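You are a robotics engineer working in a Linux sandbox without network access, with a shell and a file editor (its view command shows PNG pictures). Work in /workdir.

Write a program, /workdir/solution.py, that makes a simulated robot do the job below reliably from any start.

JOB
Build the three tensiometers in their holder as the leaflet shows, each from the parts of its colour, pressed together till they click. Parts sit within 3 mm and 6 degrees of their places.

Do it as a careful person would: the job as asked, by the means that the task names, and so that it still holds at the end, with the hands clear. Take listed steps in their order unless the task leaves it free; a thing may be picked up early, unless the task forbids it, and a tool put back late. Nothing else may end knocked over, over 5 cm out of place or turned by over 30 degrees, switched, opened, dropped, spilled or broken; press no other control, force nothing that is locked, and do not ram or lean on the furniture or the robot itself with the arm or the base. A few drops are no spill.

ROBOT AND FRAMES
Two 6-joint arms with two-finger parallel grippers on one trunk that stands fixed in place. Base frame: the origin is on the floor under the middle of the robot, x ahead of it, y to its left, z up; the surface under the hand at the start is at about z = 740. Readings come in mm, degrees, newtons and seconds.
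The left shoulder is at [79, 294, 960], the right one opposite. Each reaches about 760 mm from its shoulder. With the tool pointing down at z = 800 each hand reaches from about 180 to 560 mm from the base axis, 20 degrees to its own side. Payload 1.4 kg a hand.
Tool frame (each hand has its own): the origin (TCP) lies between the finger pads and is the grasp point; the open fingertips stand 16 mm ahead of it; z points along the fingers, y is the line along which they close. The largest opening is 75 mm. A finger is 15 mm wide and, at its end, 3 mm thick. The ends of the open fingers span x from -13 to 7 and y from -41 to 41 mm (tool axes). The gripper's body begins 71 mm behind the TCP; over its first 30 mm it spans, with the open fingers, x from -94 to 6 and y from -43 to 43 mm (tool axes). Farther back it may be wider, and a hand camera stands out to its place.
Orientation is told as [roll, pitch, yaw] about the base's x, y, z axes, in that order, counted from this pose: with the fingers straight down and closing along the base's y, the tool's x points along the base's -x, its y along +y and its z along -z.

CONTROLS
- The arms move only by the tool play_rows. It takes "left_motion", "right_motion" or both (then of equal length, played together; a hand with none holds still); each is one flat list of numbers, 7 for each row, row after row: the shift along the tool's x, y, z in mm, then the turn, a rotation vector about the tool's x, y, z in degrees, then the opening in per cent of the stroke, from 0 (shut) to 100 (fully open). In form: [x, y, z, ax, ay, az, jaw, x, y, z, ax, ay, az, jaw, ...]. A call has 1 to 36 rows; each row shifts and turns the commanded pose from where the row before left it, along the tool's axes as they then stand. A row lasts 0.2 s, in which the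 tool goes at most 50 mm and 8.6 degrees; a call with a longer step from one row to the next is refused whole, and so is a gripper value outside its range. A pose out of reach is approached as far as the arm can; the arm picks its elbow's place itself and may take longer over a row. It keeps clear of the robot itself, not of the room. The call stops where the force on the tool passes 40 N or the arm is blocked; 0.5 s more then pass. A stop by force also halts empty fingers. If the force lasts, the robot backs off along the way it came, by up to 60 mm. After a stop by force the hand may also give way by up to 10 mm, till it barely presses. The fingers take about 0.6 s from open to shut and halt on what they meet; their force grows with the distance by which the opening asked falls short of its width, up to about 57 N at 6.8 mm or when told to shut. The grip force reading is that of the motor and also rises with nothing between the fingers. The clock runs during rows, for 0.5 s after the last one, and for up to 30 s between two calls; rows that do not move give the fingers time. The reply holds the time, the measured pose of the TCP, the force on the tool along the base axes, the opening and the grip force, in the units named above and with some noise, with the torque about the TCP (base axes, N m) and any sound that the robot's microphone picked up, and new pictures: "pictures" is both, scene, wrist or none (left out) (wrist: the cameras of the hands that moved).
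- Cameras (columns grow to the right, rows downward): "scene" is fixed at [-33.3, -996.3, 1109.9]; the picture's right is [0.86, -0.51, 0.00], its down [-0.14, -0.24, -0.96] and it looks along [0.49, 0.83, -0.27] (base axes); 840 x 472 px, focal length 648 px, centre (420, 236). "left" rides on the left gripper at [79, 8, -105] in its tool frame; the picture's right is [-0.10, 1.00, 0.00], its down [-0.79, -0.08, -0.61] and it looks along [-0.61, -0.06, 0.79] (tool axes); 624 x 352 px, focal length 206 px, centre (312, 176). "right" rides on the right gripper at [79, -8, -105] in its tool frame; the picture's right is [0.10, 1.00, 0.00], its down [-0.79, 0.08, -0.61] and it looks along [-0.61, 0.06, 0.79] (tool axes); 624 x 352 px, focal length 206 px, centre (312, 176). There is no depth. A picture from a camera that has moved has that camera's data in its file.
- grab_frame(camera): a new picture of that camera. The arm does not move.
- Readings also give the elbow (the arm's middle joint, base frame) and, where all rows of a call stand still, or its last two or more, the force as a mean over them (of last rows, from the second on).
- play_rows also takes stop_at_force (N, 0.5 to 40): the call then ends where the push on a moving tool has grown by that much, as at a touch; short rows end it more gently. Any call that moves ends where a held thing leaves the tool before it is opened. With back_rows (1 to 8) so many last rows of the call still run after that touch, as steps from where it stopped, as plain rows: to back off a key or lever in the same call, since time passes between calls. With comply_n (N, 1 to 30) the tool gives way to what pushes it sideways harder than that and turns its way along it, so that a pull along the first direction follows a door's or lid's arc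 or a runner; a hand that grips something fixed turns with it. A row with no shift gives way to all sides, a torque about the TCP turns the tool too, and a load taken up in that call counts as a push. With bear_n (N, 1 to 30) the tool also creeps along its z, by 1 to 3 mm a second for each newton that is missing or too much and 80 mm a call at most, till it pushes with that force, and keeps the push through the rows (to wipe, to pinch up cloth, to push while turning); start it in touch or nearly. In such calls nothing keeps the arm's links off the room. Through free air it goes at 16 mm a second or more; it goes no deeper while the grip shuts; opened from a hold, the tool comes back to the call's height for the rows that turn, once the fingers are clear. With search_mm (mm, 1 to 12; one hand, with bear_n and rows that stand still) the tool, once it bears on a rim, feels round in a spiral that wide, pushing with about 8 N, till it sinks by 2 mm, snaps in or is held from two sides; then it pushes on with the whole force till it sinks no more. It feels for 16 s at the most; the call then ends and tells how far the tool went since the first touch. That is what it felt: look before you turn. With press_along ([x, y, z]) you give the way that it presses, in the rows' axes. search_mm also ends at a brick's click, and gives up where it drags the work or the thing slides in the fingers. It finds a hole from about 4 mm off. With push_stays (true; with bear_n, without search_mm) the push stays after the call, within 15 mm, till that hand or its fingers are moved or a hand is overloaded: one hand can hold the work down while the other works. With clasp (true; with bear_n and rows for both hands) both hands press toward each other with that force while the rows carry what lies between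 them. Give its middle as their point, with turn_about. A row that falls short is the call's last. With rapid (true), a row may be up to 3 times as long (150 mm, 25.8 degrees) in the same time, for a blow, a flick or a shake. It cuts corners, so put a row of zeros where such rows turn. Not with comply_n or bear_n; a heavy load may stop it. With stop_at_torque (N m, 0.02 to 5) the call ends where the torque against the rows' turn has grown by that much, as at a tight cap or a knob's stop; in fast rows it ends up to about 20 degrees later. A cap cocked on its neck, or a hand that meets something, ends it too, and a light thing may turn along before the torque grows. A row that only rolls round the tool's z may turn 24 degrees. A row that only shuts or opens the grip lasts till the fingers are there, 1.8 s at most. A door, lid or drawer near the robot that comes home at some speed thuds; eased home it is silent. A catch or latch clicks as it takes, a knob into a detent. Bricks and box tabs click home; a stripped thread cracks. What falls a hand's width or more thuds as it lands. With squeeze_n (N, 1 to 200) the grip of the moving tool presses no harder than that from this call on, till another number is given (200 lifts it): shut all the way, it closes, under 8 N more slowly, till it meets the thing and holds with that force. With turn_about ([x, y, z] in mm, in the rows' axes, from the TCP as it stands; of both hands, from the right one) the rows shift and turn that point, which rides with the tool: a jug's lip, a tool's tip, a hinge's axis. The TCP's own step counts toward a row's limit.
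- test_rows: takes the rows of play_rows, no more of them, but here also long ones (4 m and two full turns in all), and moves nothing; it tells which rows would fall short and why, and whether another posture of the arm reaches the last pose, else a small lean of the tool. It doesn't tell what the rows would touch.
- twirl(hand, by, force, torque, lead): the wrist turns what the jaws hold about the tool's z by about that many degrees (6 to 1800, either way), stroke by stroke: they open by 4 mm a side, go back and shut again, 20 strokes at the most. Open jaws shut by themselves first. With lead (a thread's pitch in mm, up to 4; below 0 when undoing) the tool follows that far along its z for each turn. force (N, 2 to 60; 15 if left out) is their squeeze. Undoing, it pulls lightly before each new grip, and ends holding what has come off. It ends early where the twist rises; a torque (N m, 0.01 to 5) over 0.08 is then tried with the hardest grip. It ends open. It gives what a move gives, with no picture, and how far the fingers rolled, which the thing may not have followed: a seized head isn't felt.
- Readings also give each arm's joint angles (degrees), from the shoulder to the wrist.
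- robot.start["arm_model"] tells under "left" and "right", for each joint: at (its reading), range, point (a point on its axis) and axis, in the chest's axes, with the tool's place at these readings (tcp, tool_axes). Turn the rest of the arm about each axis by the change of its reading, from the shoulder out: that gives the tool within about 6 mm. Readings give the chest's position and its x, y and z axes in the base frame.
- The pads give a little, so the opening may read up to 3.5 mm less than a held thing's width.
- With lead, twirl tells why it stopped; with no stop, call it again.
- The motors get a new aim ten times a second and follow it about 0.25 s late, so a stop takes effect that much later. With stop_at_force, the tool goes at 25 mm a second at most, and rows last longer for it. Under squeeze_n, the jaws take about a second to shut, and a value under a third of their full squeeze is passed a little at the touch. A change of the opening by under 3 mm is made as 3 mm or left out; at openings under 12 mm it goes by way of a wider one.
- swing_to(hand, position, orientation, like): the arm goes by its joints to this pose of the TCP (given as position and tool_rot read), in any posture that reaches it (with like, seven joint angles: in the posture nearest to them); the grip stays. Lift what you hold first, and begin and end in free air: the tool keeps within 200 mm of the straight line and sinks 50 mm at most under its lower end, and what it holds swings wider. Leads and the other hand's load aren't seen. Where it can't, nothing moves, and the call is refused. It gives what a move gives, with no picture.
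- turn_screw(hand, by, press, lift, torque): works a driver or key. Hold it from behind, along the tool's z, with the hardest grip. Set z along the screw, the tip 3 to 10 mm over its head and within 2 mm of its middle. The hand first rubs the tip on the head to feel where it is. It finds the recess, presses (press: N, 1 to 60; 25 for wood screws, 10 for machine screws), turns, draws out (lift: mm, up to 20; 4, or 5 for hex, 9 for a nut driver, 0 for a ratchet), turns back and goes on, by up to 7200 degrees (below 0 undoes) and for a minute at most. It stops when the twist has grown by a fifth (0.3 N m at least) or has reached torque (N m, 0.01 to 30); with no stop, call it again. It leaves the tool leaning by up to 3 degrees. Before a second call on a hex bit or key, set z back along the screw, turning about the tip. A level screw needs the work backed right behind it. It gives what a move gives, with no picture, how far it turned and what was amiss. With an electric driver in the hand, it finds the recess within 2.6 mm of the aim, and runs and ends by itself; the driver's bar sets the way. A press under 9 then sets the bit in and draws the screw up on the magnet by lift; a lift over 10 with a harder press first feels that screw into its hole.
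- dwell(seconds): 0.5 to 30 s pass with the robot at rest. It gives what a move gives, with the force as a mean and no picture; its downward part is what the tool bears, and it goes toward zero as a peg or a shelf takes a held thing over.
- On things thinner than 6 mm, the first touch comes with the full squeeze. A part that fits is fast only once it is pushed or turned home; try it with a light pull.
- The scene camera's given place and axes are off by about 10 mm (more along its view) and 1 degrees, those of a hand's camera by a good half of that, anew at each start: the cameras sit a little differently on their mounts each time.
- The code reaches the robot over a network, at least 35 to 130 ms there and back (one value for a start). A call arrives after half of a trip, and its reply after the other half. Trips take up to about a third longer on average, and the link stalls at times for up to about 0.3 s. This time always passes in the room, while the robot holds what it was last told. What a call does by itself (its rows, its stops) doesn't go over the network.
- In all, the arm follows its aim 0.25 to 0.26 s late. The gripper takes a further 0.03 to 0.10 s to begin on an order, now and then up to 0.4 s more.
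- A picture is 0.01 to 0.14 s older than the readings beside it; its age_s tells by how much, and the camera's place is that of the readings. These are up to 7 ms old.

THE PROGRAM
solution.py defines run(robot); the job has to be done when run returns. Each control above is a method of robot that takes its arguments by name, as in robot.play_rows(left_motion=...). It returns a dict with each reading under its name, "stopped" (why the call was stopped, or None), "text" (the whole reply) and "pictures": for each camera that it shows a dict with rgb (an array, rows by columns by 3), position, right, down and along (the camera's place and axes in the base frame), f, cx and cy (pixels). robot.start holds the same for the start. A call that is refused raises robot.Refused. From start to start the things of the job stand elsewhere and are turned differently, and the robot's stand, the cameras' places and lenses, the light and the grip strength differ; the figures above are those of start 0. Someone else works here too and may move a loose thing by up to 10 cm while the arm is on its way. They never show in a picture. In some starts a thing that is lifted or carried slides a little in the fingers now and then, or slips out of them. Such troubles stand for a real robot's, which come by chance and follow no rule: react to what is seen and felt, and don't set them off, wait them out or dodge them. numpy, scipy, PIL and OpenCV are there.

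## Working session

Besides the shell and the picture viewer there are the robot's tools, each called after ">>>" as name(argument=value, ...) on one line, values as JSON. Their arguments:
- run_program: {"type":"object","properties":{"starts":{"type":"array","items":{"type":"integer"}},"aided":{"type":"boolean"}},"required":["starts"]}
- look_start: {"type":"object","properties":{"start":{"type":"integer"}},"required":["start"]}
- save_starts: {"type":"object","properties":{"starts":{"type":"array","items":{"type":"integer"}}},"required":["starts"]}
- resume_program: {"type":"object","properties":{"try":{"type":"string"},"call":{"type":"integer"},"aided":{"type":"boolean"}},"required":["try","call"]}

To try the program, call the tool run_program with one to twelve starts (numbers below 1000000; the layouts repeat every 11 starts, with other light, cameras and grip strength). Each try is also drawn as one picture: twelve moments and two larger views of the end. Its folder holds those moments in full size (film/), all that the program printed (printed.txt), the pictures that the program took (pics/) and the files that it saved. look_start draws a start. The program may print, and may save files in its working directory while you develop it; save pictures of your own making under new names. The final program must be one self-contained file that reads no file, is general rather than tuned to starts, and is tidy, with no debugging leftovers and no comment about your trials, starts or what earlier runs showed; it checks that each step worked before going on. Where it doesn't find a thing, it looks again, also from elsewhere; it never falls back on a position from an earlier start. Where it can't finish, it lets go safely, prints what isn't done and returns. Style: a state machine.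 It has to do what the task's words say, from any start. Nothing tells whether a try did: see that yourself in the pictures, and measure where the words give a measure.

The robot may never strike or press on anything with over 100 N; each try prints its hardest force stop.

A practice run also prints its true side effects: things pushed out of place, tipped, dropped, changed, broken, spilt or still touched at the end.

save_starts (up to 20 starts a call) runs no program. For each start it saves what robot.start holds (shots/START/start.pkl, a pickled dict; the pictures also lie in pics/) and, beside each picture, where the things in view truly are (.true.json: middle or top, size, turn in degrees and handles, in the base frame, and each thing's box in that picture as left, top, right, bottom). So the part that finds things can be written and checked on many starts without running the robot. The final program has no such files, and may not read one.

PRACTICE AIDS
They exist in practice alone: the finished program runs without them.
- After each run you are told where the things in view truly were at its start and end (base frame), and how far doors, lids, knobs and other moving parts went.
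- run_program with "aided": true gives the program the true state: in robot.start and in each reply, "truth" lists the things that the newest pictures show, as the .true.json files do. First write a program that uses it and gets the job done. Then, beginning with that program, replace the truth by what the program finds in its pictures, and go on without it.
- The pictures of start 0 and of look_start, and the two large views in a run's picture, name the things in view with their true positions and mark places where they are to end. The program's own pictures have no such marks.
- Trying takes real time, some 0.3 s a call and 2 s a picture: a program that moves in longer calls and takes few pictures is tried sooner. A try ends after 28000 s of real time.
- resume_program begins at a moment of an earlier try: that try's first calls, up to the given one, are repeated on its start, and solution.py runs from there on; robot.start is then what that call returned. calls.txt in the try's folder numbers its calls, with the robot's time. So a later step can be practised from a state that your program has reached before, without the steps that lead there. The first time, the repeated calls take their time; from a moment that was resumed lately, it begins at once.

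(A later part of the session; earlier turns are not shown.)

```bash
cd /workdir; cat src/a_geometry.py src/b_bodies.py
```

```text
"""Builds three tensiometers in their holder, in the order of the leaflet.

The hand cameras first calibrate both arms against the holder and map the bench. Each part is
then picked (with a regrasp on the bench where its pose asks for one), measured in the fingers,
lined up with its seat by eye, pressed home and checked. Units are mm, degrees and newtons.
"""
import itertools

import cv2
import numpy as np
from scipy.spatial.transform import Rotation

TABLE = 740.0
UP = np.array([0.0, 0.0, 1.0])
DOWN = np.diag([-1.0, 1.0, -1.0])
SIDE = {"left": 1.0, "right": -1.0}


# ---------------------------------------------------------------- geometry

def norm(v):
    return np.linalg.norm(v, axis=-1)


def unit(v):
    v = np.asarray(v, float)
    return v / (norm(v)[..., None] + 1e-12)


def ramp(x, low, high):
    return np.clip((x - low) / (high - low), 0.0, 1.0)


def rotation(vector):
    return Rotation.from_rotvec(np.asarray(vector, float), degrees=True).as_matrix()


def rotvec(R):
    return Rotation.from_matrix(R).as_rotvec(degrees=True)


def about(axis, angle):
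    """Rotation matrices about a coordinate axis, for one angle or an array of them."""
    a = np.radians(angle)
    i, j = (axis + 1) % 3, (axis + 2) % 3
    R = np.zeros(np.shape(a) + (3, 3))
    R[..., axis, axis] = 1.0
    R[..., i, i] = R[..., j, j] = np.cos(a)
    R[..., j, i] = np.sin(a)
    R[..., i, j] = -R[..., j, i]
    return R


def pose(position, R=np.eye(3)):
    position = np.asarray(position, float)
    T = np.zeros(np.broadcast_shapes(position.shape[:-1], R.shape[:-2]) + (4, 4))
    T[..., :3, :3], T[..., :3, 3], T[..., 3, 3] = R, position, 1.0
    return T


def inverse(T):
    R = np.swapaxes(T[..., :3, :3], -1, -2)
    return pose(-(R @ T[..., :3, 3:])[..., 0], R)


def carry(T, points):
    """Points given in the frame T (or in each of several), expressed in the outer frame."""
    return np.asarray(points, float) @ np.swapaxes(T[..., :3, :3], -1, -2) + (
        T[..., None, :3, 3] if T.ndim > 2 else T[:3, 3])


def shifted(T, shift):
    return pose(T[..., :3, 3] + shift, T[..., :3, :3])


def nudged(T, step, centre):
    """T turned by step[3:] about a centre and shifted by step[:3]."""
    R = rotation(step[3:])
    return pose(centre + R @ (T[:3, 3] - centre) + step[:3], R @ T[:3, :3])


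def difference(A, B):
    return np.concatenate([A[..., :3, 3] - B[..., :3, 3],
                           rotvec(A[..., :3, :3] @ np.swapaxes(B[..., :3, :3], -1, -2))], -1)


def along(origin, axis):
    """A frame at the origin with its z along the axis and its y level."""
    z = unit(axis)
    y = unit(np.cross(UP, z)) if abs(z[2]) < 0.999 else unit(np.cross(z, [1.0, 0.0, 0.0]))
    return pose(origin, np.c_[np.cross(y, z), y, z])


def angle(a, b):
    return float(np.degrees(np.arctan2(norm(np.cross(a, b)), np.dot(a, b))))


def turn_onto(a, b):
    return unit(np.cross(a, b)) * angle(a, b)


def heading(yaw):
    return np.array([np.cos(np.radians(yaw)), np.sin(np.radians(yaw)), 0.0])


def bearing(v):
    return float(np.degrees(np.arctan2(v[1], v[0])))


def tool_pose(position, yaw, tilt):
    """The tool pointing down, leant forward by tilt and then turned by yaw."""
    return pose(position, about(2, yaw) @ about(1, -np.asarray(tilt, float)) @ DOWN)


def grid(*axes):
    return np.stack(np.meshgrid(*axes, indexing="ij"), -1).reshape(-1, len(axes)).astype(float)


def between(A, B, step, turn):
    """Poses on the straight way from A (left out) to B."""
    d = difference(B, A)
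    n = int(max(1, np.ceil(norm(d[:3]) / step), np.ceil(norm(d[3:]) / turn)))
    t = np.arange(1, n + 1)[:, None] / n
    return pose(A[:3, 3] + t * d[:3], rotation(t * d[3:]) @ A[:3, :3])


# ---------------------------------------------------------------- arm kinematics

JOINT_LOW = np.array([-145.0, -88.0, 16.0, -88.0, -84.0, -118.0])
JOINT_HIGH = np.array([145.0, 118.0, 175.0, 88.0, 84.0, 118.0])
JOINT_MIDDLE = np.array([0.0, 25.0, 90.0, 45.0, 0.0, 0.0])
SHOULDER, UPPER_ARM, FOREARM, WRIST = 20.0, 264.0, np.array([245.0, 0.0, 60.0]), 74.0
HAND = np.array([44.0, 0.0, 166.3])


def links(q):
    """Shoulder, elbow, wrist frame and tool frame for joint angles q, from the arm's root."""
    swing = about(2, q[..., 0])
    shoulder = swing[..., 0] * SHOULDER
    elbow = shoulder + (swing @ about(1, q[..., 1]))[..., 2] * UPPER_ARM
    wrist = elbow + swing @ about(1, q[..., 1] + q[..., 2] - 90) @ FOREARM
    R = swing @ about(1, q[..., 1] + q[..., 2] + q[..., 3] - 180)
    tool = R @ about(0, q[..., 4]) @ DOWN @ about(2, q[..., 5])
    return shoulder, elbow, pose(wrist, R), pose(wrist - WRIST * R[..., 2] + tool @ HAND, tool)


def joint_angles(T):
    """Inverse of links(); NaN where the pose is out of reach."""
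    R = T[..., :3, :3]
    w = T[..., :3, 3] - R @ HAND
    swing = np.degrees(np.arctan2(w[..., 1], w[..., 0]))
    R = about(2, -swing) @ R
    yaw = np.degrees(np.arcsin(np.clip(R[..., 1, 2], -1, 1)))
    pitch = np.arctan2(-R[..., 0, 2], -R[..., 2, 2])
    r = norm(w[..., :2]) + WRIST * np.sin(pitch) - SHOULDER
    z = w[..., 2] + WRIST * np.cos(pitch)
    fore = norm(FOREARM)
    c = (r * r + z * z - UPPER_ARM ** 2 - fore ** 2) / (2 * UPPER_ARM * fore)
    bend = np.where(np.abs(c) <= 1, np.arccos(np.clip(c, -1, 1)), np.nan)
    lift = np.degrees(np.arctan2(r, z) - np.arctan2(fore * np.sin(bend), UPPER_ARM + fore * np.cos(bend)))
    elbow = np.degrees(bend + np.arctan2(FOREARM[2], FOREARM[0]))
    pitch = np.degrees(pitch)
    M = DOWN @ about(0, -yaw) @ about(1, -pitch) @ R
    roll = np.degrees(np.arctan2(M[..., 1, 0], M[..., 0, 0]))
    return np.stack([swing, lift, elbow, (pitch - lift - elbow) % 360 - 180, yaw, roll], -1)


def joint_room(q):
    """Degrees to the nearest joint limit; negative where out of reach."""
    return np.nan_to_num(np.minimum(q - JOINT_LOW, JOINT_HIGH - q).min(-1), nan=-99.0)


class ArmModel:
    """Maps read joint angles to the true pose of the hand and of its camera.

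    Its values are: joint offsets, joint gains, gravity sag, root pose and camera mount."""

    SPREAD = np.r_[0.8, 1.5, 1.5, 2.0, 2.0, 2.0, [0.35] * 6, [0.6] * 4,
                   3.0, 3.0, 3.0, 0.9, 0.9, 0.3, 2.7, 2.7, 6.5, 0.45, 0.45, 0.45]
    PLAY = np.array([0.09, 0.05, 0.05, 0.07, 0.09, 0.11])
    MOUNT = slice(22, 28)

    def __init__(self, hand):
        s = SIDE[hand]
        self.hand = hand
        self.root = np.array([60.0, 300.0 * s, 960.0])
        self.values = np.zeros(len(self.SPREAD))
        z = unit([-0.6092, -0.0597 * s, 0.7908])
        x = unit(np.cross([-0.787, -0.077 * s, -0.6121], z))
        self.given_mount = pose([79.2, 7.75 * s, -105.1], np.c_[x, np.cross(z, x), z])

    def move(self, step):
        self.values = self.values + step

    @staticmethod
    def joint_error(q, v):
        a = np.radians(q)
        pitch = a[..., 1] + a[..., 2] + a[..., 3] - np.pi
        hand = -np.sin(pitch) * (0.55 + 0.45 * np.cos(a[..., 4]))
        fore = np.sin(a[..., 1] + a[..., 2] - 0.24) + 0.35 * hand
        load = np.stack([0.65 * np.sin(a[..., 1]) + 0.45 * fore - 0.7, fore - 1, hand,
                         np.sin(a[..., 4]) * np.cos(pitch)], -1)
        error = v[..., :6] + v[..., 6:12] * (q - JOINT_MIDDLE) / 100
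        error[..., 1:5] += v[..., 12:16] * load
        return error

    def base(self, v):
        return pose(self.root + v[..., 16:19], rotation(v[..., 19:22]))

    def mount(self, v=None):
        v = self.values if v is None else v
        return self.given_mount @ pose(v[..., 22:25], rotation(v[..., 25:28]))

    def frames(self, q, v=None):
        v = self.values if v is None else v
        shoulder, elbow, wrist, tool = links(q + self.joint_error(q, v))
        B = self.base(v)
        return B @ pose(shoulder), B @ pose(elbow), B @ wrist, B @ tool

    def tool(self, q):
        return self.frames(q)[3]

    def solve(self, T):
        true = joint_angles(inverse(self.base(self.values)) @ T)
        return true - self.joint_error(true - self.joint_error(true, self.values), self.values)

    def as_read(self, q):
        return shifted(links(q)[3], self.root)

    def from_read(self, T):
        return joint_angles(shifted(T, -self.root))

    def camera(self, view, v, play):
        q = self.from_read(view.given @ inverse(self.given_mount))
        return self.frames(q + play, v)[3] @ self.mount(v)


class FixedCamera:
    """The scene camera's mounting error, with the same interface as ArmModel."""

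    SPREAD = np.array([10.0, 10.0, 20.0, 1.0, 1.0, 1.0])
    PLAY = np.full(6, 0.01)

    def __init__(self):
        self.values = np.zeros(6)

    def move(self, step):
        self.values = self.values + step

    @staticmethod
    def camera(view, v, play):
        v = v + play
        return view.given @ pose(v[..., :3], rotation(v[..., 3:]))
from a_geometry import *  #DEV


# ---------------------------------------------------------------- models of the things

NOTHING, GREEN, ORANGE, BLUE, BLACK, WHITE, GLASS, HOLE, DARK, WOOD, PAPER, OTHER = range(12)
COLOURS = {GREEN: "green", ORANGE: "orange", BLUE: "blue"}
STEPS = ("cup", "shaft", "collar", "tube", "gauge")
SHAFT_LENGTH = {GREEN: 70.0, ORANGE: 110.0, BLUE: 150.0}
SPIGOT, SOCKET_RADIUS, COLLAR_BORE = 11.0, 6.2, 11.0
BOARD = 12.0
CORNERS = grid([-1, 1], [-1, 1], [-1, 1])
RESTING_TILTS = {"cup": (0, 88), "shaft": (0, 93), "collar": (0, 90), "tube": (0, 90), "gauge": (0, 58, 90, 180)}


def profile(kind, c):
    """A part as a row of cylinders from its lower end: (from, to, radius, surface)."""
    if kind == "cup":
        return [(0, 38, 10.8, WHITE), (38, 65.3, 11.95, c), (65.3, 76, 5.5, WHITE)]
    if kind == "shaft":
        n = SHAFT_LENGTH[c]
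        return [(0, 17.5, 12.9, c), (17.5, n - 10.8, 9.85, c), (n - 10.8, n, 5.5, WHITE)]
    if kind == "tube":
        return [(0, 16, 12.85, c), (16, 36, 10.6, GLASS), (36, 45.5, 12.85, c), (45.5, 56, 5.5, WHITE)]
    if kind == "gauge":
        return [(0, 17.3, 12.85, c), (17.3, 32.3, 23.8, c), (32.3, 34, 23.5, WHITE)]
    return [(0, 11.2, 20.9, BLACK)]


class Box:
    """A solid for sight lines and clearance."""

    def __init__(self, T, low, high, surface=OTHER):
        low, high = np.array(low, float), np.array(high, float)
        self.T, self.half, self.surface = T @ pose((low + high) / 2), (high - low) / 2, surface
        self.extent = np.abs(self.T[:3, :3]) @ self.half

    def distance(self, points):
        d = np.abs((points - self.T[:3, 3]) @ self.T[:3, :3]) - self.half
        return norm(np.maximum(d, 0)) + np.minimum(d.max(-1), 0)

    def cast(self, eye, rays):
        o, d = (eye - self.T[:3, 3]) @ self.T[:3, :3], rays @ self.T[:3, :3]
        d = np.where(np.abs(d) < 1e-9, 1e-9, d)
        a, b = (-self.half - o) / d, (self.half - o) / d
        near, far = np.minimum(a, b).max(1), np.maximum(a, b).min(1)
        hit = (near < far) & (near > 0)
        return np.where(hit, near, np.inf), np.where(hit, self.surface, NOTHING)


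class Cylinder:
    """A solid for clearance, along the z of its frame."""

    def __init__(self, T, low, high, radius):
        self.T, self.half, self.radius = T @ pose([0, 0, (low + high) / 2]), (high - low) / 2, radius
        axis = self.T[:3, 2]
        self.extent = np.abs(axis) * self.half + radius * np.sqrt(np.maximum(1 - axis ** 2, 0))

    def distance(self, points):
        p = (points - self.T[:3, 3]) @ self.T[:3, :3]
        a, b = norm(p[:, :2]) - self.radius, np.abs(p[:, 2]) - self.half
        return np.hypot(np.maximum(a, 0), np.maximum(b, 0)) + np.minimum(np.maximum(a, b), 0)


def cast_all(things, eye, rays):
    """Depth and surface of the first thing that each ray meets."""
    depth, surface = np.full(len(rays), np.inf), np.zeros(len(rays), int)
    for thing in things:
        t, s = thing.cast(eye, rays)
        nearer = t < depth
        depth[nearer], surface[nearer] = t[nearer], s[nearer]
    return depth, surface


def line_samples(a, b, step, surface):
    """Points, directions and surfaces along a straight edge."""
    a, b = np.array(a, float), np.array(b, float)
    n = int(np.clip(norm(b - a) / step, 2, 24))
    t = (np.arange(n)[:, None] + 0.5) / n
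    return a + t * (b - a), np.tile(unit(b - a), (n, 1)), np.full(n, surface)


def circle_samples(centre, radius, step, surface):
    n = int(np.clip(2 * np.pi * radius / step, 12, 56))
    a = np.arange(n) * 2 * np.pi / n
    c, s = np.cos(a), np.sin(a)
    return centre + radius * np.c_[c, s, 0 * a], np.c_[-s, c, 0 * a], np.full(n, surface)


def loop_samples(corners, step, surface):
    return [line_samples(corners[i - 1], corners[i], step, surface) for i in range(len(corners))]


def box_samples(low, high, step, surface):
    corners = [(low[0], low[1]), (high[0], low[1]), (high[0], high[1]), (low[0], high[1])]
    return (loop_samples([(*c, low[2]) for c in corners], step, surface)
            + loop_samples([(*c, high[2]) for c in corners], step, surface)
            + [line_samples((*c, low[2]), (*c, high[2]), step, surface) for c in corners])


class Body:
    """A rigid thing with a pose that the cameras can refine."""

    middle = np.zeros(3)
    size = 0.0

    def __init__(self, T):
        self.T = T

    @property
    def centre(self):
        return carry(self.T, self.middle)

    @property
    def axis(self):
        return self.T[:3, 2]

    def move(self, step):
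        self.T = nudged(self.T, step, self.centre)

    def cast(self, eye, rays):
        return cast_all(self.solids(), eye, rays)

    def outline(self):
        """Points whose hull holds the body."""
        return np.vstack([carry(box.T, CORNERS * box.half) for box in self.solids()])


class Part(Body):
    """One of the round parts; its frame is at the lower end, z toward the upper end."""

    def __init__(self, kind, colour, T=np.eye(4), sections=None):
        super().__init__(T)
        self.kind, self.colour = kind, colour
        self.sections = np.array(profile(kind, colour) if sections is None else sections, float)
        self.length, self.radius = self.sections[-1, 1], self.sections[:, 2].max()
        self.middle = np.array([0.0, 0.0, self.length / 2])
        self.size = float(np.hypot(self.length / 2, self.radius))
        self.bore = {"collar": COLLAR_BORE, "cup": 0.0}.get(kind, SOCKET_RADIUS)

    def __str__(self):
        return f"{COLOURS.get(self.colour, 'drip')} {self.kind}"

    def at(self, T):
        return Part(self.kind, self.colour, T, self.sections)

    def resting(self, place, tilt, yaw):
        """The same part with its middle over a place and its lowest point at that height."""
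        part = self.at(pose([0, 0, 0], about(2, yaw) @ about(1, tilt)))
        return self.at(shifted(part.T, place - np.r_[part.centre[:2], part.lowest()]))

    @property
    def tilt(self):
        return angle(self.axis, UP)

    def outline(self):
        return carry(self.T, self.middle + CORNERS * [self.radius, self.radius, self.length / 2])

    def point(self, height):
        return self.T[:3, 3] + height * self.axis

    def lowest(self):
        """Height of the part's lowest point."""
        ends = self.T[2, 3] + self.sections[:, :2] * self.axis[2]
        return float((ends.min(1) - self.sections[:, 2] * norm(self.axis[:2])).min())

    def solids(self):
        return [Cylinder(self.T, low, high, radius) for low, high, radius, _ in self.sections]

    def skin(self):
        """Points that cover the part's surface, in its own frame."""
        return np.vstack([circle_samples(z * UP, radius, 8.0, OTHER)[0] for low, high, radius, _ in self.sections
                          for z in np.linspace(low, high, 2 + int((high - low) / 16))])

    def cast(self, eye, rays):
        o, d = (eye - self.T[:3, 3]) @ self.T[:3, :3], rays @ self.T[:3, :3]
        a = d[:, 0] ** 2 + d[:, 1] ** 2 + 1e-12
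        closest = -(d[:, :2] @ o[:2]) / a
        miss = o[0] ** 2 + o[1] ** 2 - closest * closest * a
        inside = self.sections[:, 2] ** 2 - miss[:, None]
        half = np.sqrt(np.maximum(inside, 0) / a[:, None])
        dz = np.where(np.abs(d[:, 2:]) < 1e-9, 1e-9, d[:, 2:])
        low, high = (self.sections[:, 0] - o[2]) / dz, (self.sections[:, 1] - o[2]) / dz
        enter, leave = np.minimum(low, high), np.maximum(low, high)
        near = np.maximum(enter, closest[:, None] - half)
        hit = (inside > 0) & (near < np.minimum(leave, closest[:, None] + half)) & (near > 0)
        near = np.where(hit, near, np.inf)
        k = near.argmin(1)
        depth = near[np.arange(len(d)), k]
        surface = np.where(np.isfinite(depth), self.sections[k, 3], NOTHING).astype(int)
        if self.bore:
            half = np.sqrt(np.maximum(self.bore ** 2 - miss, 0) / a)
            in_bore = (depth == enter[:, 0]) & (np.abs(enter[:, 0] - closest) < half)
            if self.kind == "collar":
                through = in_bore & (closest + half > leave[:, 0])
                depth = np.where(through, np.inf, np.where(in_bore, closest + half, depth))
                surface[through] = NOTHING
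            else:
                surface[in_bore & (d[:, 2] > 0)] = OTHER
        return depth, surface

    def edges(self, eye, step):
        """Where the part's painted surface may end, seen from an eye in the part's frame."""
        away, toward = norm(eye[:2]), np.arctan2(eye[1], eye[0])
        found = []
        for k, (low, high, radius, surface) in enumerate(self.sections):
            if surface == self.colour and away > 1.05 * radius:
                for a in toward + np.arccos(radius / away) * np.array([1, -1]):
                    side = radius * np.array([np.cos(a), np.sin(a), 0])
                    found.append(line_samples(side + (low + 0.6) * UP, side + (high - 0.6) * UP, step, self.colour))
            for z, other in ((low, k - 1), (high, k + 1)):
                if surface == self.colour or (0 <= other < len(self.sections) and self.sections[other, 2] > radius):
                    found.append(circle_samples(z * UP, radius, step, self.colour))
                if self.kind == "collar":
                    found.append(circle_samples(z * UP, self.bore, step, self.colour))
        return found


class Holder(Body):
    """The holder; its frame is on the bench under the middle hole, x away from the colour marks."""

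    middle = np.array([0.0, 0.0, 25.0])
    size = 165.0
    TOP, HOLE_RADIUS, FLOOR = 44.0, 11.5, 12.0
    SLOT = {GREEN: 95.0, ORANGE: 0.0, BLUE: -95.0}
    BLOCK = ((-25.0, -135.0, BOARD), (25.0, 135.0, TOP))
    PLATE_MARK, FACE_MARK, MARK_HALF = (-42.0, -28.0), (16.0, 39.0), 22.0
    MARK = np.array([-29.0, 0.0, 21.0])

    def solids(self):
        return [Box(self.T, *self.BLOCK, DARK), Box(self.T, (-45, -140, 0), (30, 140, BOARD)),
                Box(self.T, (-16, -163, 0), (10, 163, 8))]

    def seat(self, colour):
        return self.T @ pose([0.0, self.SLOT[colour], self.FLOOR])

    def cast(self, eye, rays):
        depth, surface = super().cast(eye, rays)
        x, y, z = carry(inverse(self.T), eye + np.minimum(depth, 1e5)[:, None] * rays).T
        on_plate = (np.abs(z - BOARD) < 0.01) & (x > self.PLATE_MARK[0]) & (x < self.PLATE_MARK[1])
        on_face = (np.abs(x - self.BLOCK[0][0]) < 0.01) & (z > self.FACE_MARK[0]) & (z < self.FACE_MARK[1])
        for colour, slot in self.SLOT.items():
            surface[(on_plate | on_face) & (np.abs(y - slot) < self.MARK_HALF)] = colour
            surface[(np.abs(z - self.TOP) < 0.01) & (np.hypot(x, y - slot) < self.HOLE_RADIUS)] = HOLE
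        return depth, surface

    def edges(self, eye, step):
        found = box_samples(*self.BLOCK, 2 * step, DARK)
        (x0, x1), (z0, z1), face = self.PLATE_MARK, self.FACE_MARK, self.BLOCK[0][0]
        for colour, slot in self.SLOT.items():
            a, b = slot - self.MARK_HALF, slot + self.MARK_HALF
            found += loop_samples([(x0, a, BOARD), (x1, a, BOARD), (x1, b, BOARD), (x0, b, BOARD)], 2 * step, colour)
            found += loop_samples([(face, a, z0), (face, a, z1), (face, b, z1), (face, b, z0)], 2 * step, colour)
            found.append(circle_samples(np.array([0, slot, self.TOP]), self.HOLE_RADIUS, 1.5 * step, HOLE))
        return found


class Rack(Body):
    """A wooden board with pegs; the cup rack also has a block with holes along its front."""

    middle = np.array([0.0, 0.0, 8.0])
    size = 136.0
    PLATE, BLOCK = ((-69.0, -114.5, 0.0), (69.0, 114.5, BOARD)), ((-69.0, -114.5, BOARD), (-23.0, 114.5, 34.0))

    def __init__(self, T, with_block):
        super().__init__(T)
        self.boxes = [self.PLATE, self.BLOCK][:1 + with_block]
        self.pegs = grid([44.5] if with_block else [-44.5, 44.5], [-82, 0, 82], [BOARD])

    def solids(self):
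        return ([Box(self.T, *box, WOOD) for box in self.boxes]
                + [Box(self.T @ pose(peg), (-4.5, -4.5, 0), (4.5, 4.5, 9), WOOD) for peg in self.pegs])

    def edges(self, eye, step):
        return [edge for box in self.boxes for edge in box_samples(*box, 3 * step, WOOD)]


class Leaflet(Body):
    """The leaflet on its stand; its frame is at the middle of the sheet's lower edge."""

    middle = np.array([70.0, 0.0, 130.0])
    size = 265.0
    SHEET, HALF, HEIGHT = pose([0.0, 0.0, 2.0], about(1, 28.0)), 210.0, 297.0

    def solids(self):
        return [Box(self.T @ self.SHEET, (0, -self.HALF, 0), (3, self.HALF, self.HEIGHT), PAPER),
                Box(self.T, (3, -self.HALF, 0), (180, self.HALF, 1.5)), Box(self.T, (90, -150, 0), (170, 150, 150))]

    def edges(self, eye, step):
        corners = [(0, -self.HALF, 0), (0, self.HALF, 0), (0, self.HALF, self.HEIGHT), (0, -self.HALF, self.HEIGHT)]
        return loop_samples(carry(self.SHEET, corners), 3 * step, PAPER)


FINGER_TIP = [(7, 0.15, 16), (-6.4, 0, 16), (7, 2.7, 16), (-6.4, 2.7, 16),
              (7, 0, -10.7), (-28.3, 0.9, -10.7), (7, 7.4, -10.7), (-28.3, 7.4, -10.7)]
FINGER_ROOT = FINGER_TIP[4:] + [(-55, 1.9, -43), (7.4, 22.1, -47.1), (9, 26.5, -57), (9, 26.5, -64),
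                                (9, 0, -64), (-55, 26, -64), (-55, 2, -64)]
FINGER_EDGES = [((-11, 0.2, 10.4), (-37.3, 1.3, -21.6), -1), ((7, 3.4, 12), (7, 6.7, -6.7), 1),
                ((7, 8.6, -13.6), (7.4, 20.9, -44.2), 1), ((7, 0.9, 16), (7, 2.0, 16), 0)]
PALM = [(x, y, z) for x, z in ((9, -69), (9, -95), (-66, -66), (-66, -130)) for y in (-44, 44)]


def finger_points(points, side, opening):
    return (np.array(points, float) + [0, opening / 2, 0]) * [1, side, 1]
```

```bash
cd /workdir; cat src/c_vision.py
```

```text
from b_bodies import *  #DEV


# ---------------------------------------------------------------- pictures and edge fitting

class View:
    """One picture with its camera pose and maps that tell which surface each pixel may show."""

    def __init__(self, picture, rig, light=None):
        self.rig, self.rgb = rig, picture["rgb"].astype(np.float32)
        self.f, self.c = picture["f"], np.array([picture["cx"], picture["cy"]]) - 0.5
        u, _, vt = np.linalg.svd(np.c_[picture["right"], picture["down"], picture["along"]])
        self.given = pose(picture["position"], u @ vt)
        self.height, self.width = self.rgb.shape[:2]
        self.hidden = np.zeros((self.height, self.width), np.uint8)
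        self.play = np.zeros(6)
        self.place()
        self.light, self.maps = light, {}
        self.depth = self.surface = None

    def place(self):
        self.T = self.rig.camera(self, self.rig.values, self.play)

    @property
    def eye(self):
        return self.T[:3, 3]

    def project(self, points):
        P = (points - self.eye) @ self.T[:3, :3]
        return self.c + self.f * P[..., :2] / np.maximum(P[..., 2:], 1e-3), P[..., 2]

    def rays(self, uv):
        return np.c_[(uv - self.c) / self.f, np.ones(len(uv))] @ self.T[:3, :3].T

    def on_plane(self, uv, z):
        rays = self.rays(np.atleast_2d(uv))
        return self.eye + rays * (z - self.eye[2]) / np.minimum(rays[:, 2:], -1e-3)

    def shows(self, uv, border=3):
        ok = ((uv > border) & (uv < [self.width - 1 - border, self.height - 1 - border])).all(-1)
        i = np.rint(uv[ok]).astype(int)
        ok[ok] = self.hidden[i[:, 1], i[:, 0]] == 0
        return ok

    def hide(self, points, pad):
        """Masks the convex hull of some points."""
        uv, depth = self.project(points)
        if (depth > 1).sum() >= 3:
            hull = cv2.convexHull(np.rint(np.clip(uv[depth > 1], -4000, 4000)).astype(np.int32))
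            cv2.fillConvexPoly(self.hidden, hull, 1)
            cv2.polylines(self.hidden, [hull], True, 1, 2 * pad + 1)

    def hide_gripper(self, opening):
        tool = self.T @ inverse(self.rig.mount())
        self.hide(carry(tool, PALM), 3)
        for side in (1, -1):
            self.hide(carry(tool, finger_points(FINGER_TIP, side, opening)), 2)
            self.hide(carry(tool, finger_points(FINGER_ROOT, side, opening)), 3)
        bar = grid([9, -5], [-opening / 2 - 20, max(opening / 2, 38 - opening / 2)], [-57, -70])
        self.hide(carry(tool, bar * [1, -SIDE[self.rig.hand], 1]), 3)

    def classify(self):
        """Takes the bare bench as neutral grey and works out the surface maps."""
        uv, depth = self.project(grid(np.arange(330, 660, 8), np.arange(-520, 360, 8), [TABLE]))
        i = np.rint(uv[self.shows(uv) & (depth > 0)]).astype(int)
        seen = self.rgb[i[:, 1], i[:, 0]]
        if len(seen) > 300 or self.light is None:
            tint = np.log((seen[:, [0, 2]] + 4) / (seen[:, 1:2] + 4))
            grey = (np.abs(tint - [0.07, -0.19]) < 0.22).all(1) & (seen[:, 1] > 0.6 * np.percentile(seen[:, 1], 75))
            if grey.sum() > 0.4 * len(seen) or self.light is None:
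                self.light = np.median(seen[grey] if grey.any() else seen, 0)
        r, g, b = np.moveaxis(np.log(self.rgb * (128 / self.light) + 8), 2, 0)
        red, blue = r - g, b - g
        bright = np.log(self.rgb.mean(2) * (128 / self.light.mean()) + 8) - np.float32(np.log(136))
        lit = ramp(np.maximum(np.maximum(r, g), b), 3.3, 3.7)
        tint = np.maximum(np.abs(red), 0.6 * np.abs(blue))
        self.maps = {GREEN: ramp(np.minimum(-red, 0.1 - blue), 0.16, 0.4) * lit,
                     ORANGE: ramp(red, 0.41, 0.57) * lit,
                     BLUE: ramp(np.minimum(blue, (blue - red) / 1.7), 0.24, 0.44) * lit,
                     BLACK: ramp(bright, -0.6, -0.95) * ramp(tint, 0.4, 0.25),
                     WHITE: ramp(bright, 0.0, 0.25) * ramp(tint, 0.25, 0.15),
                     WOOD: ramp(red, 0.1, 0.18) * ramp(red, 0.55, 0.43) * ramp(blue, -0.15, -0.27) * lit,
                     OTHER: ramp(tint, 0.14, 0.08) * ramp(np.abs(bright + 0.1), 0.55, 0.4),
                     DARK: -bright / 0.55}
        return self

    def hide_spheres(self, centres, radii):
        uv, depth = self.project(centres)
        for centre, d, radius in zip(uv, depth, radii):
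            off = norm(centre - self.c) / self.f
            if d > 0.6 * radius and off < 4:
                size = self.f * radius / d * np.hypot(1, off)
                cv2.circle(self.hidden, tuple(int(c) for c in centre), int(size), 1, -1)

    def render(self, body, pad=0, clip=True):
        """The window (left, top, right, bottom) that a body covers, with its depth and surface there."""
        uv, depth = self.project(body.outline())
        size = np.array([self.width, self.height])
        low, high = np.floor(uv.min(0)).astype(int) - pad, np.ceil(uv.max(0)).astype(int) + pad + 1
        if depth.max() < 20 or (high <= 0).any() or (low >= size).any() or (not clip and depth.min() < 40):
            return None
        if clip:
            low, high = np.maximum(low, 0), np.minimum(high, size)
        pixels = grid(np.arange(low[1], high[1]), np.arange(low[0], high[0]))[:, ::-1]
        depth, surface = body.cast(self.eye, self.rays(pixels))
        return (*low, *high), depth.reshape((high - low)[::-1]), surface.reshape((high - low)[::-1])

    def paint(self, bodies, afresh=False):
        """Keeps a record of which pixels the known bodies account for."""
        if afresh:
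            self.depth = np.full(self.hidden.shape, 1e5, np.float32)
            self.surface = np.zeros(self.hidden.shape, np.uint8)
        for (x0, y0, x1, y1), depth, surface in filter(None, map(self.render, bodies)):
            nearer = depth < self.depth[y0:y1, x0:x1]
            self.depth[y0:y1, x0:x1][nearer] = depth[nearer]
            self.surface[y0:y1, x0:x1][nearer] = surface[nearer]

    def telling(self, colour):
        """The pixels that can tell of a new thing of this colour."""
        alike = (DARK, HOLE, BLACK, PAPER) if colour == BLACK else (colour, PAPER)
        taken = cv2.dilate(np.isin(self.surface, alike).astype(np.uint8), np.ones((5, 5), np.uint8))
        return ((taken | self.hidden) == 0).astype(np.float32)

    def read_at(self, image, points, behind=6.0):
        """A map's values at some points of the room, and which of these points are in sight."""
        uv, depth = self.project(points)
        seen = self.shows(uv) & (depth > 20)
        x, y = np.rint(np.where(seen[:, None], uv, 0)).astype(int).T
        seen &= self.depth[y, x] > depth - behind
        return image[y, x] * seen, seen

    def sample(self, image, uv):
        uv = uv.astype(np.float32)
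        return cv2.remap(image, uv[..., 0], uv[..., 1], cv2.INTER_LINEAR, borderMode=cv2.BORDER_REPLICATE)

    def locate(self, uv, normals, surfaces, reach):
        """Seeks along each normal where the surface ends; gives offsets in pixels and which were found."""
        d = np.arange(-reach - 2.5, reach + 2.6, 0.5)
        lines = uv[:, None] + d[:, None] * normals[:, None]
        values = np.zeros(lines.shape[:2])
        for surface in np.unique(surfaces):
            image = self.maps[DARK if surface in (BLACK, HOLE, PAPER) else surface]
            values[surfaces == surface] = self.sample(image, lines[surfaces == surface]) * (-1.5 if surface == PAPER else 1)
        total = np.cumsum(np.c_[np.zeros(len(values)), values], 1)
        j = np.arange(5, len(d) - 5)
        gain = (total[:, j] - total[:, j - 5] - total[:, j + 6] + total[:, j + 1]) / 5
        gain = np.minimum(gain, 0.8 + 0.2 * gain)
        best = (gain - 0.15 * (d[j] / reach) ** 2).argmax(1)
        offset, found = d[j][best], gain[np.arange(len(best)), best] > 0.35
        across = np.arange(-2.5, 2.6, 0.5)
        for _ in range(2):
            strip = self.sample(self.rgb, uv[:, None] + (offset[:, None] + across)[..., None] * normals[:, None])
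            outer = strip[:, -2:].mean(1)
            jump = strip[:, :2].mean(1) - outer
            contrast = (jump * jump).sum(1) + 1e-6
            share = ((strip - outer[:, None]) * jump[:, None]).sum(2) / contrast[:, None]
            offset = offset + np.clip(0.5 * (share[:, 2:-2] - 0.5).sum(1), -1.2, 1.2)
        return offset, found & (contrast > 150) & self.shows(uv + offset[:, None] * normals)

    def normals(self, points, directions):
        uv = self.project(points)[0]
        t = unit(self.project(points + 0.2 * directions)[0] - uv)
        return np.c_[-t[:, 1], t[:, 0]]

    def in_front(self, body, things):
        """Those things that may stand in the line of sight to a body."""
        to_body = body.centre - self.eye
        near = []
        for thing in things:
            to_thing = thing.centre - self.eye
            spread = np.degrees(np.arcsin(min(body.size / norm(to_body), 1)) + np.arcsin(min(thing.size / norm(to_thing), 1)))
            if thing is not body and norm(to_thing) - thing.size < norm(to_body) + body.size \
                    and angle(to_body, to_thing) < spread:
                near.append(thing)
        return near


class Sighting:
    """Points on a body's edges and the places in a picture where those edges were found."""

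    NOISE, BIAS, SHIFT, ENOUGH = 0.3, 0.18, 0.08, 20

    def __init__(self, view, body, points, uv, normals, surfaces, reach):
        offset, found = view.locate(uv, normals, surfaces, reach)
        self.view, self.body, self.expected, self.surfaces = view, body, len(points), surfaces[found]
        self.points, self.normals = points[found], normals[found]
        self.uv = (uv + offset[:, None] * normals)[found]

    @classmethod
    def of(cls, view, body, things, reach):
        centre, depth = view.project(body.centre)
        if depth < 20 or (np.abs(centre - view.c) > view.c + 2.5 * view.f * body.size / depth).any():
            return None
        local = carry(inverse(body.T), view.eye)
        points, directions, surfaces = map(np.concatenate, zip(*body.edges(local, 2.5 * depth / view.f)))
        world = carry(body.T, points)
        uv, depth = view.project(world)
        ok = view.shows(uv) & (depth > 25)
        if ok.sum() < 5:
            return None
        points, uv, depth, surfaces = points[ok], uv[ok], depth[ok], surfaces[ok]
        n = view.normals(world[ok], directions[ok] @ body.T[:3, :3].T)
        probes = np.vstack([uv + k * n for k in (0, -0.3, 0.3, -2, 2)])
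        t, met = cast_all([body] + view.in_front(body, things), view.eye, view.rays(probes))
        t, met = t.reshape(5, -1), met.reshape(5, -1)
        inner = met == surfaces
        dark = np.isin(met[1:3], (BLACK, HOLE, DARK)).all(0) & (surfaces == DARK)
        marked = np.isin(met[1:3], tuple(COLOURS)).any(0) & (surfaces == DARK)
        ok = ((np.maximum(t[1], t[2]) > depth - 2.5) & (t[0] > depth - 4) & (np.abs(t[1:3] - depth).min(0) < 8)
              & (inner[1] != inner[2]) & (inner[1] == inner[3]) & (inner[2] == inner[4]) & ~dark & ~marked)
        if ok.sum() < 5:
            return None
        n[inner[2]] *= -1
        return cls(view, body, points[ok], uv[ok], n[ok], surfaces[ok], reach)

    def errors(self):
        return ((self.view.project(carry(self.body.T, self.points))[0] - self.uv) * self.normals).sum(1)

    def agreeing(self):
        return int((np.abs(self.errors()) < 1.0).sum())

    def equations(self, centre, reach):
        """Normal equations for a shift of the body and a turn of it about the centre."""
        view, n = self.view, self.normals
        world = carry(self.body.T, self.points)
        P = (world - view.eye) @ view.T[:3, :3]
        slope = np.c_[n, -(n * P[:, :2]).sum(1) / P[:, 2]] * (view.f / P[:, 2:]) @ view.T[:3, :3].T
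        J = np.c_[slope, np.radians(np.cross(world - centre, slope)), np.ones(len(n)), n]
        r = self.errors()
        scale = self.NOISE + 0.3 * max(reach - 2, 0)
        w = 1 / (scale ** 2 + 0.6 * r ** 2) / max(1.0, len(r) / self.ENOUGH / (1 + self.body.size // 100 * 2))
        H, g = J.T @ (J * w[:, None]), J.T @ (r * w)
        K = H[:6, 6:] @ np.linalg.inv(H[6:, 6:] + np.diag(np.array([self.BIAS, self.SHIFT, self.SHIFT]) ** -2))
        return H[:6, :6] - K @ H[6:, :6], g[:6] - K @ g[6:]


def fit_body(body, views, covariance, reaches, things=()):
    """Fits one body to pictures whose camera poses are known; gives (agreeing, expected, covariance)."""
    prior, moved, seen = np.linalg.inv(covariance), np.zeros(6), []
    H = prior
    for reach in reaches:
        seen = [s for s in (Sighting.of(v, body, things, reach) for v in views) if s]
        for _ in range(2):
            terms = [s.equations(body.centre, reach) for s in seen]
            H = prior + sum(t[0] for t in terms)
            step = -np.linalg.solve(H, prior @ moved + sum(t[1] for t in terms))
            body.move(step)
            moved += step
    return sum(s.agreeing() for s in seen), sum(s.expected for s in seen), np.linalg.inv(H)


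def spread(shift, turn, frame=np.eye(3)):
    """A pose covariance from standard deviations along and about the axes of a frame."""
    C = np.zeros((6, 6))
    C[:3, :3] = frame @ np.diag(np.broadcast_to(shift, 3) ** 2.0) @ frame.T
    C[3:, 3:] = frame @ np.diag(np.broadcast_to(turn, 3) ** 2.0) @ frame.T
    return C


def fit_mount(rig, views, opening):
    """Finds how a hand's camera sits on it from the outline of the fingers; gives values and covariance."""
    rows = [(*line_samples(*finger_points([a, b], side, opening), 2.5, DARK), np.full(1, side * outward))
            for side in (1, -1) for a, b, outward in FINGER_EDGES]
    points, directions, surfaces = (np.concatenate([r[k] for r in rows]) for k in range(3))
    outward = np.concatenate([np.repeat(r[3], len(r[0])) for r in rows])
    sigma = rig.SPREAD[rig.MOUNT]
    fingers, best = Body(None), (-1, None, None)

    def sight(view, reach):
        view.T = np.eye(4)
        world = carry(fingers.T, points)
        n = view.normals(world, directions @ fingers.T[:3, :3].T)
        n *= np.sign(np.where(outward == 0, -n[:, 1], n[:, 0] * outward))[:, None]
        return Sighting(view, fingers, points, view.project(world)[0], n, surfaces, reach)

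    for start in grid([-5, 0, 5], [-6, 0, 6], [-9, 0, 9]):
        values = np.r_[start, 0, 0, 0]
        for reach in (8, 5, 3, 2, 2):
            fingers.T = inverse(rig.given_mount @ pose(values[:3], rotation(values[3:])))
            seen = [sight(v, reach) for v in views]
            terms = [s.equations(np.zeros(3), reach) for s in seen]
            H = np.diag(sigma ** -2) + sum(t[0] for t in terms) / len(views)
            values = values - np.linalg.solve(H, values / sigma ** 2 - sum(t[1] for t in terms) / len(views))
        share = sum(s.agreeing() for s in seen) / sum(s.expected for s in seen)
        if share > best[0]:
            best = (share, values, np.linalg.inv(H))
    for view in views:
        view.place()
    return best


class Estimator:
    """Joint Gaussian estimate of the rigs' errors and of the poses of the bodies on the bench."""

    def __init__(self, rigs):
        self.items, self.P = [], np.zeros((0, 0))
        for rig in rigs:
            self.put(rig, np.diag(rig.SPREAD ** 2))

    @property
    def bodies(self):
        return [item for item in self.items if isinstance(item, Body)]

    def span(self, item):
        sizes = [6 if isinstance(i, Body) else len(i.values) for i in self.items]
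        k = self.items.index(item)
        return np.arange(sum(sizes[:k]), sum(sizes[:k + 1]))

    def drop(self, item):
        if item in self.items:
            gone = self.span(item)
            self.P = np.delete(np.delete(self.P, gone, 0), gone, 1)
            self.items.remove(item)

    def put(self, item, covariance):
        self.drop(item)
        self.items.append(item)
        n = len(self.P)
        self.P = np.pad(self.P, (0, len(covariance)))
        self.P[n:, n:] = covariance

    def loosen(self, item, covariance):
        self.P[np.ix_(self.span(item), self.span(item))] += covariance

    def update(self, views, reaches, things=(), commit=True, matches=None):
        """Adjusts everything to some pictures; gives each body's (agreeing, expected) edge counts."""
        n = len(self.P)
        prior = np.diag(np.concatenate([np.zeros(n)] + [v.rig.PLAY ** -2 for v in views]))
        prior[:n, :n] = np.linalg.inv(self.P)
        spans = {item: self.span(item) for item in self.items}
        moved, H, seen = np.concatenate([np.zeros(n)] + [v.play for v in views]), prior, []
        for reach in reaches:
            seen = matches or [[s for s in (Sighting.of(v, b, [*self.bodies, *things], reach) for b in self.bodies) if s]
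                               for v in views]
            for _ in range(2):
                H, g = prior.copy(), prior @ moved
                for k, view in enumerate(views):
                    self.gather(view, seen[k], reach, spans, n + 6 * k + np.arange(6), H, g)
                step = -np.linalg.solve(H, g)
                moved += step
                for item, span in spans.items():
                    item.move(step[span])
                for k, view in enumerate(views):
                    view.play = moved[n + 6 * k:n + 6 * k + 6].copy()
                    view.place()
        if commit:
            self.P = np.linalg.inv(H)[:n, :n]
            self.P = (self.P + self.P.T) / 2
        counts = {}
        for s in itertools.chain(*seen):
            counts[s.body] = counts.get(s.body, 0) + np.array([s.agreeing(), s.expected])
        return counts

    @staticmethod
    def gather(view, sightings, reach, spans, play_span, H, g):
        rig, m = view.rig, len(view.rig.values)
        probe = 1e-3 * np.eye(m + 6)
        camera = difference(rig.camera(view, rig.values + probe[:, :m], view.play + probe[:, m:]), view.T).T / 1e-3
        for s in sightings:
            if (len(s.points) if reach > 2 else s.agreeing()) < 0.45 * s.expected:
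                continue
            Hs, gs = s.equations(s.body.centre, reach)
            J = -camera
            J[:3] += np.radians(np.cross(J[3:].T, s.body.centre - view.eye)).T
            J = np.c_[J, np.eye(6)]
            span = np.r_[spans[rig], play_span, spans[s.body]]
            H[np.ix_(span, span)] += J.T @ Hs @ J
            g[span] += J.T @ gs
```

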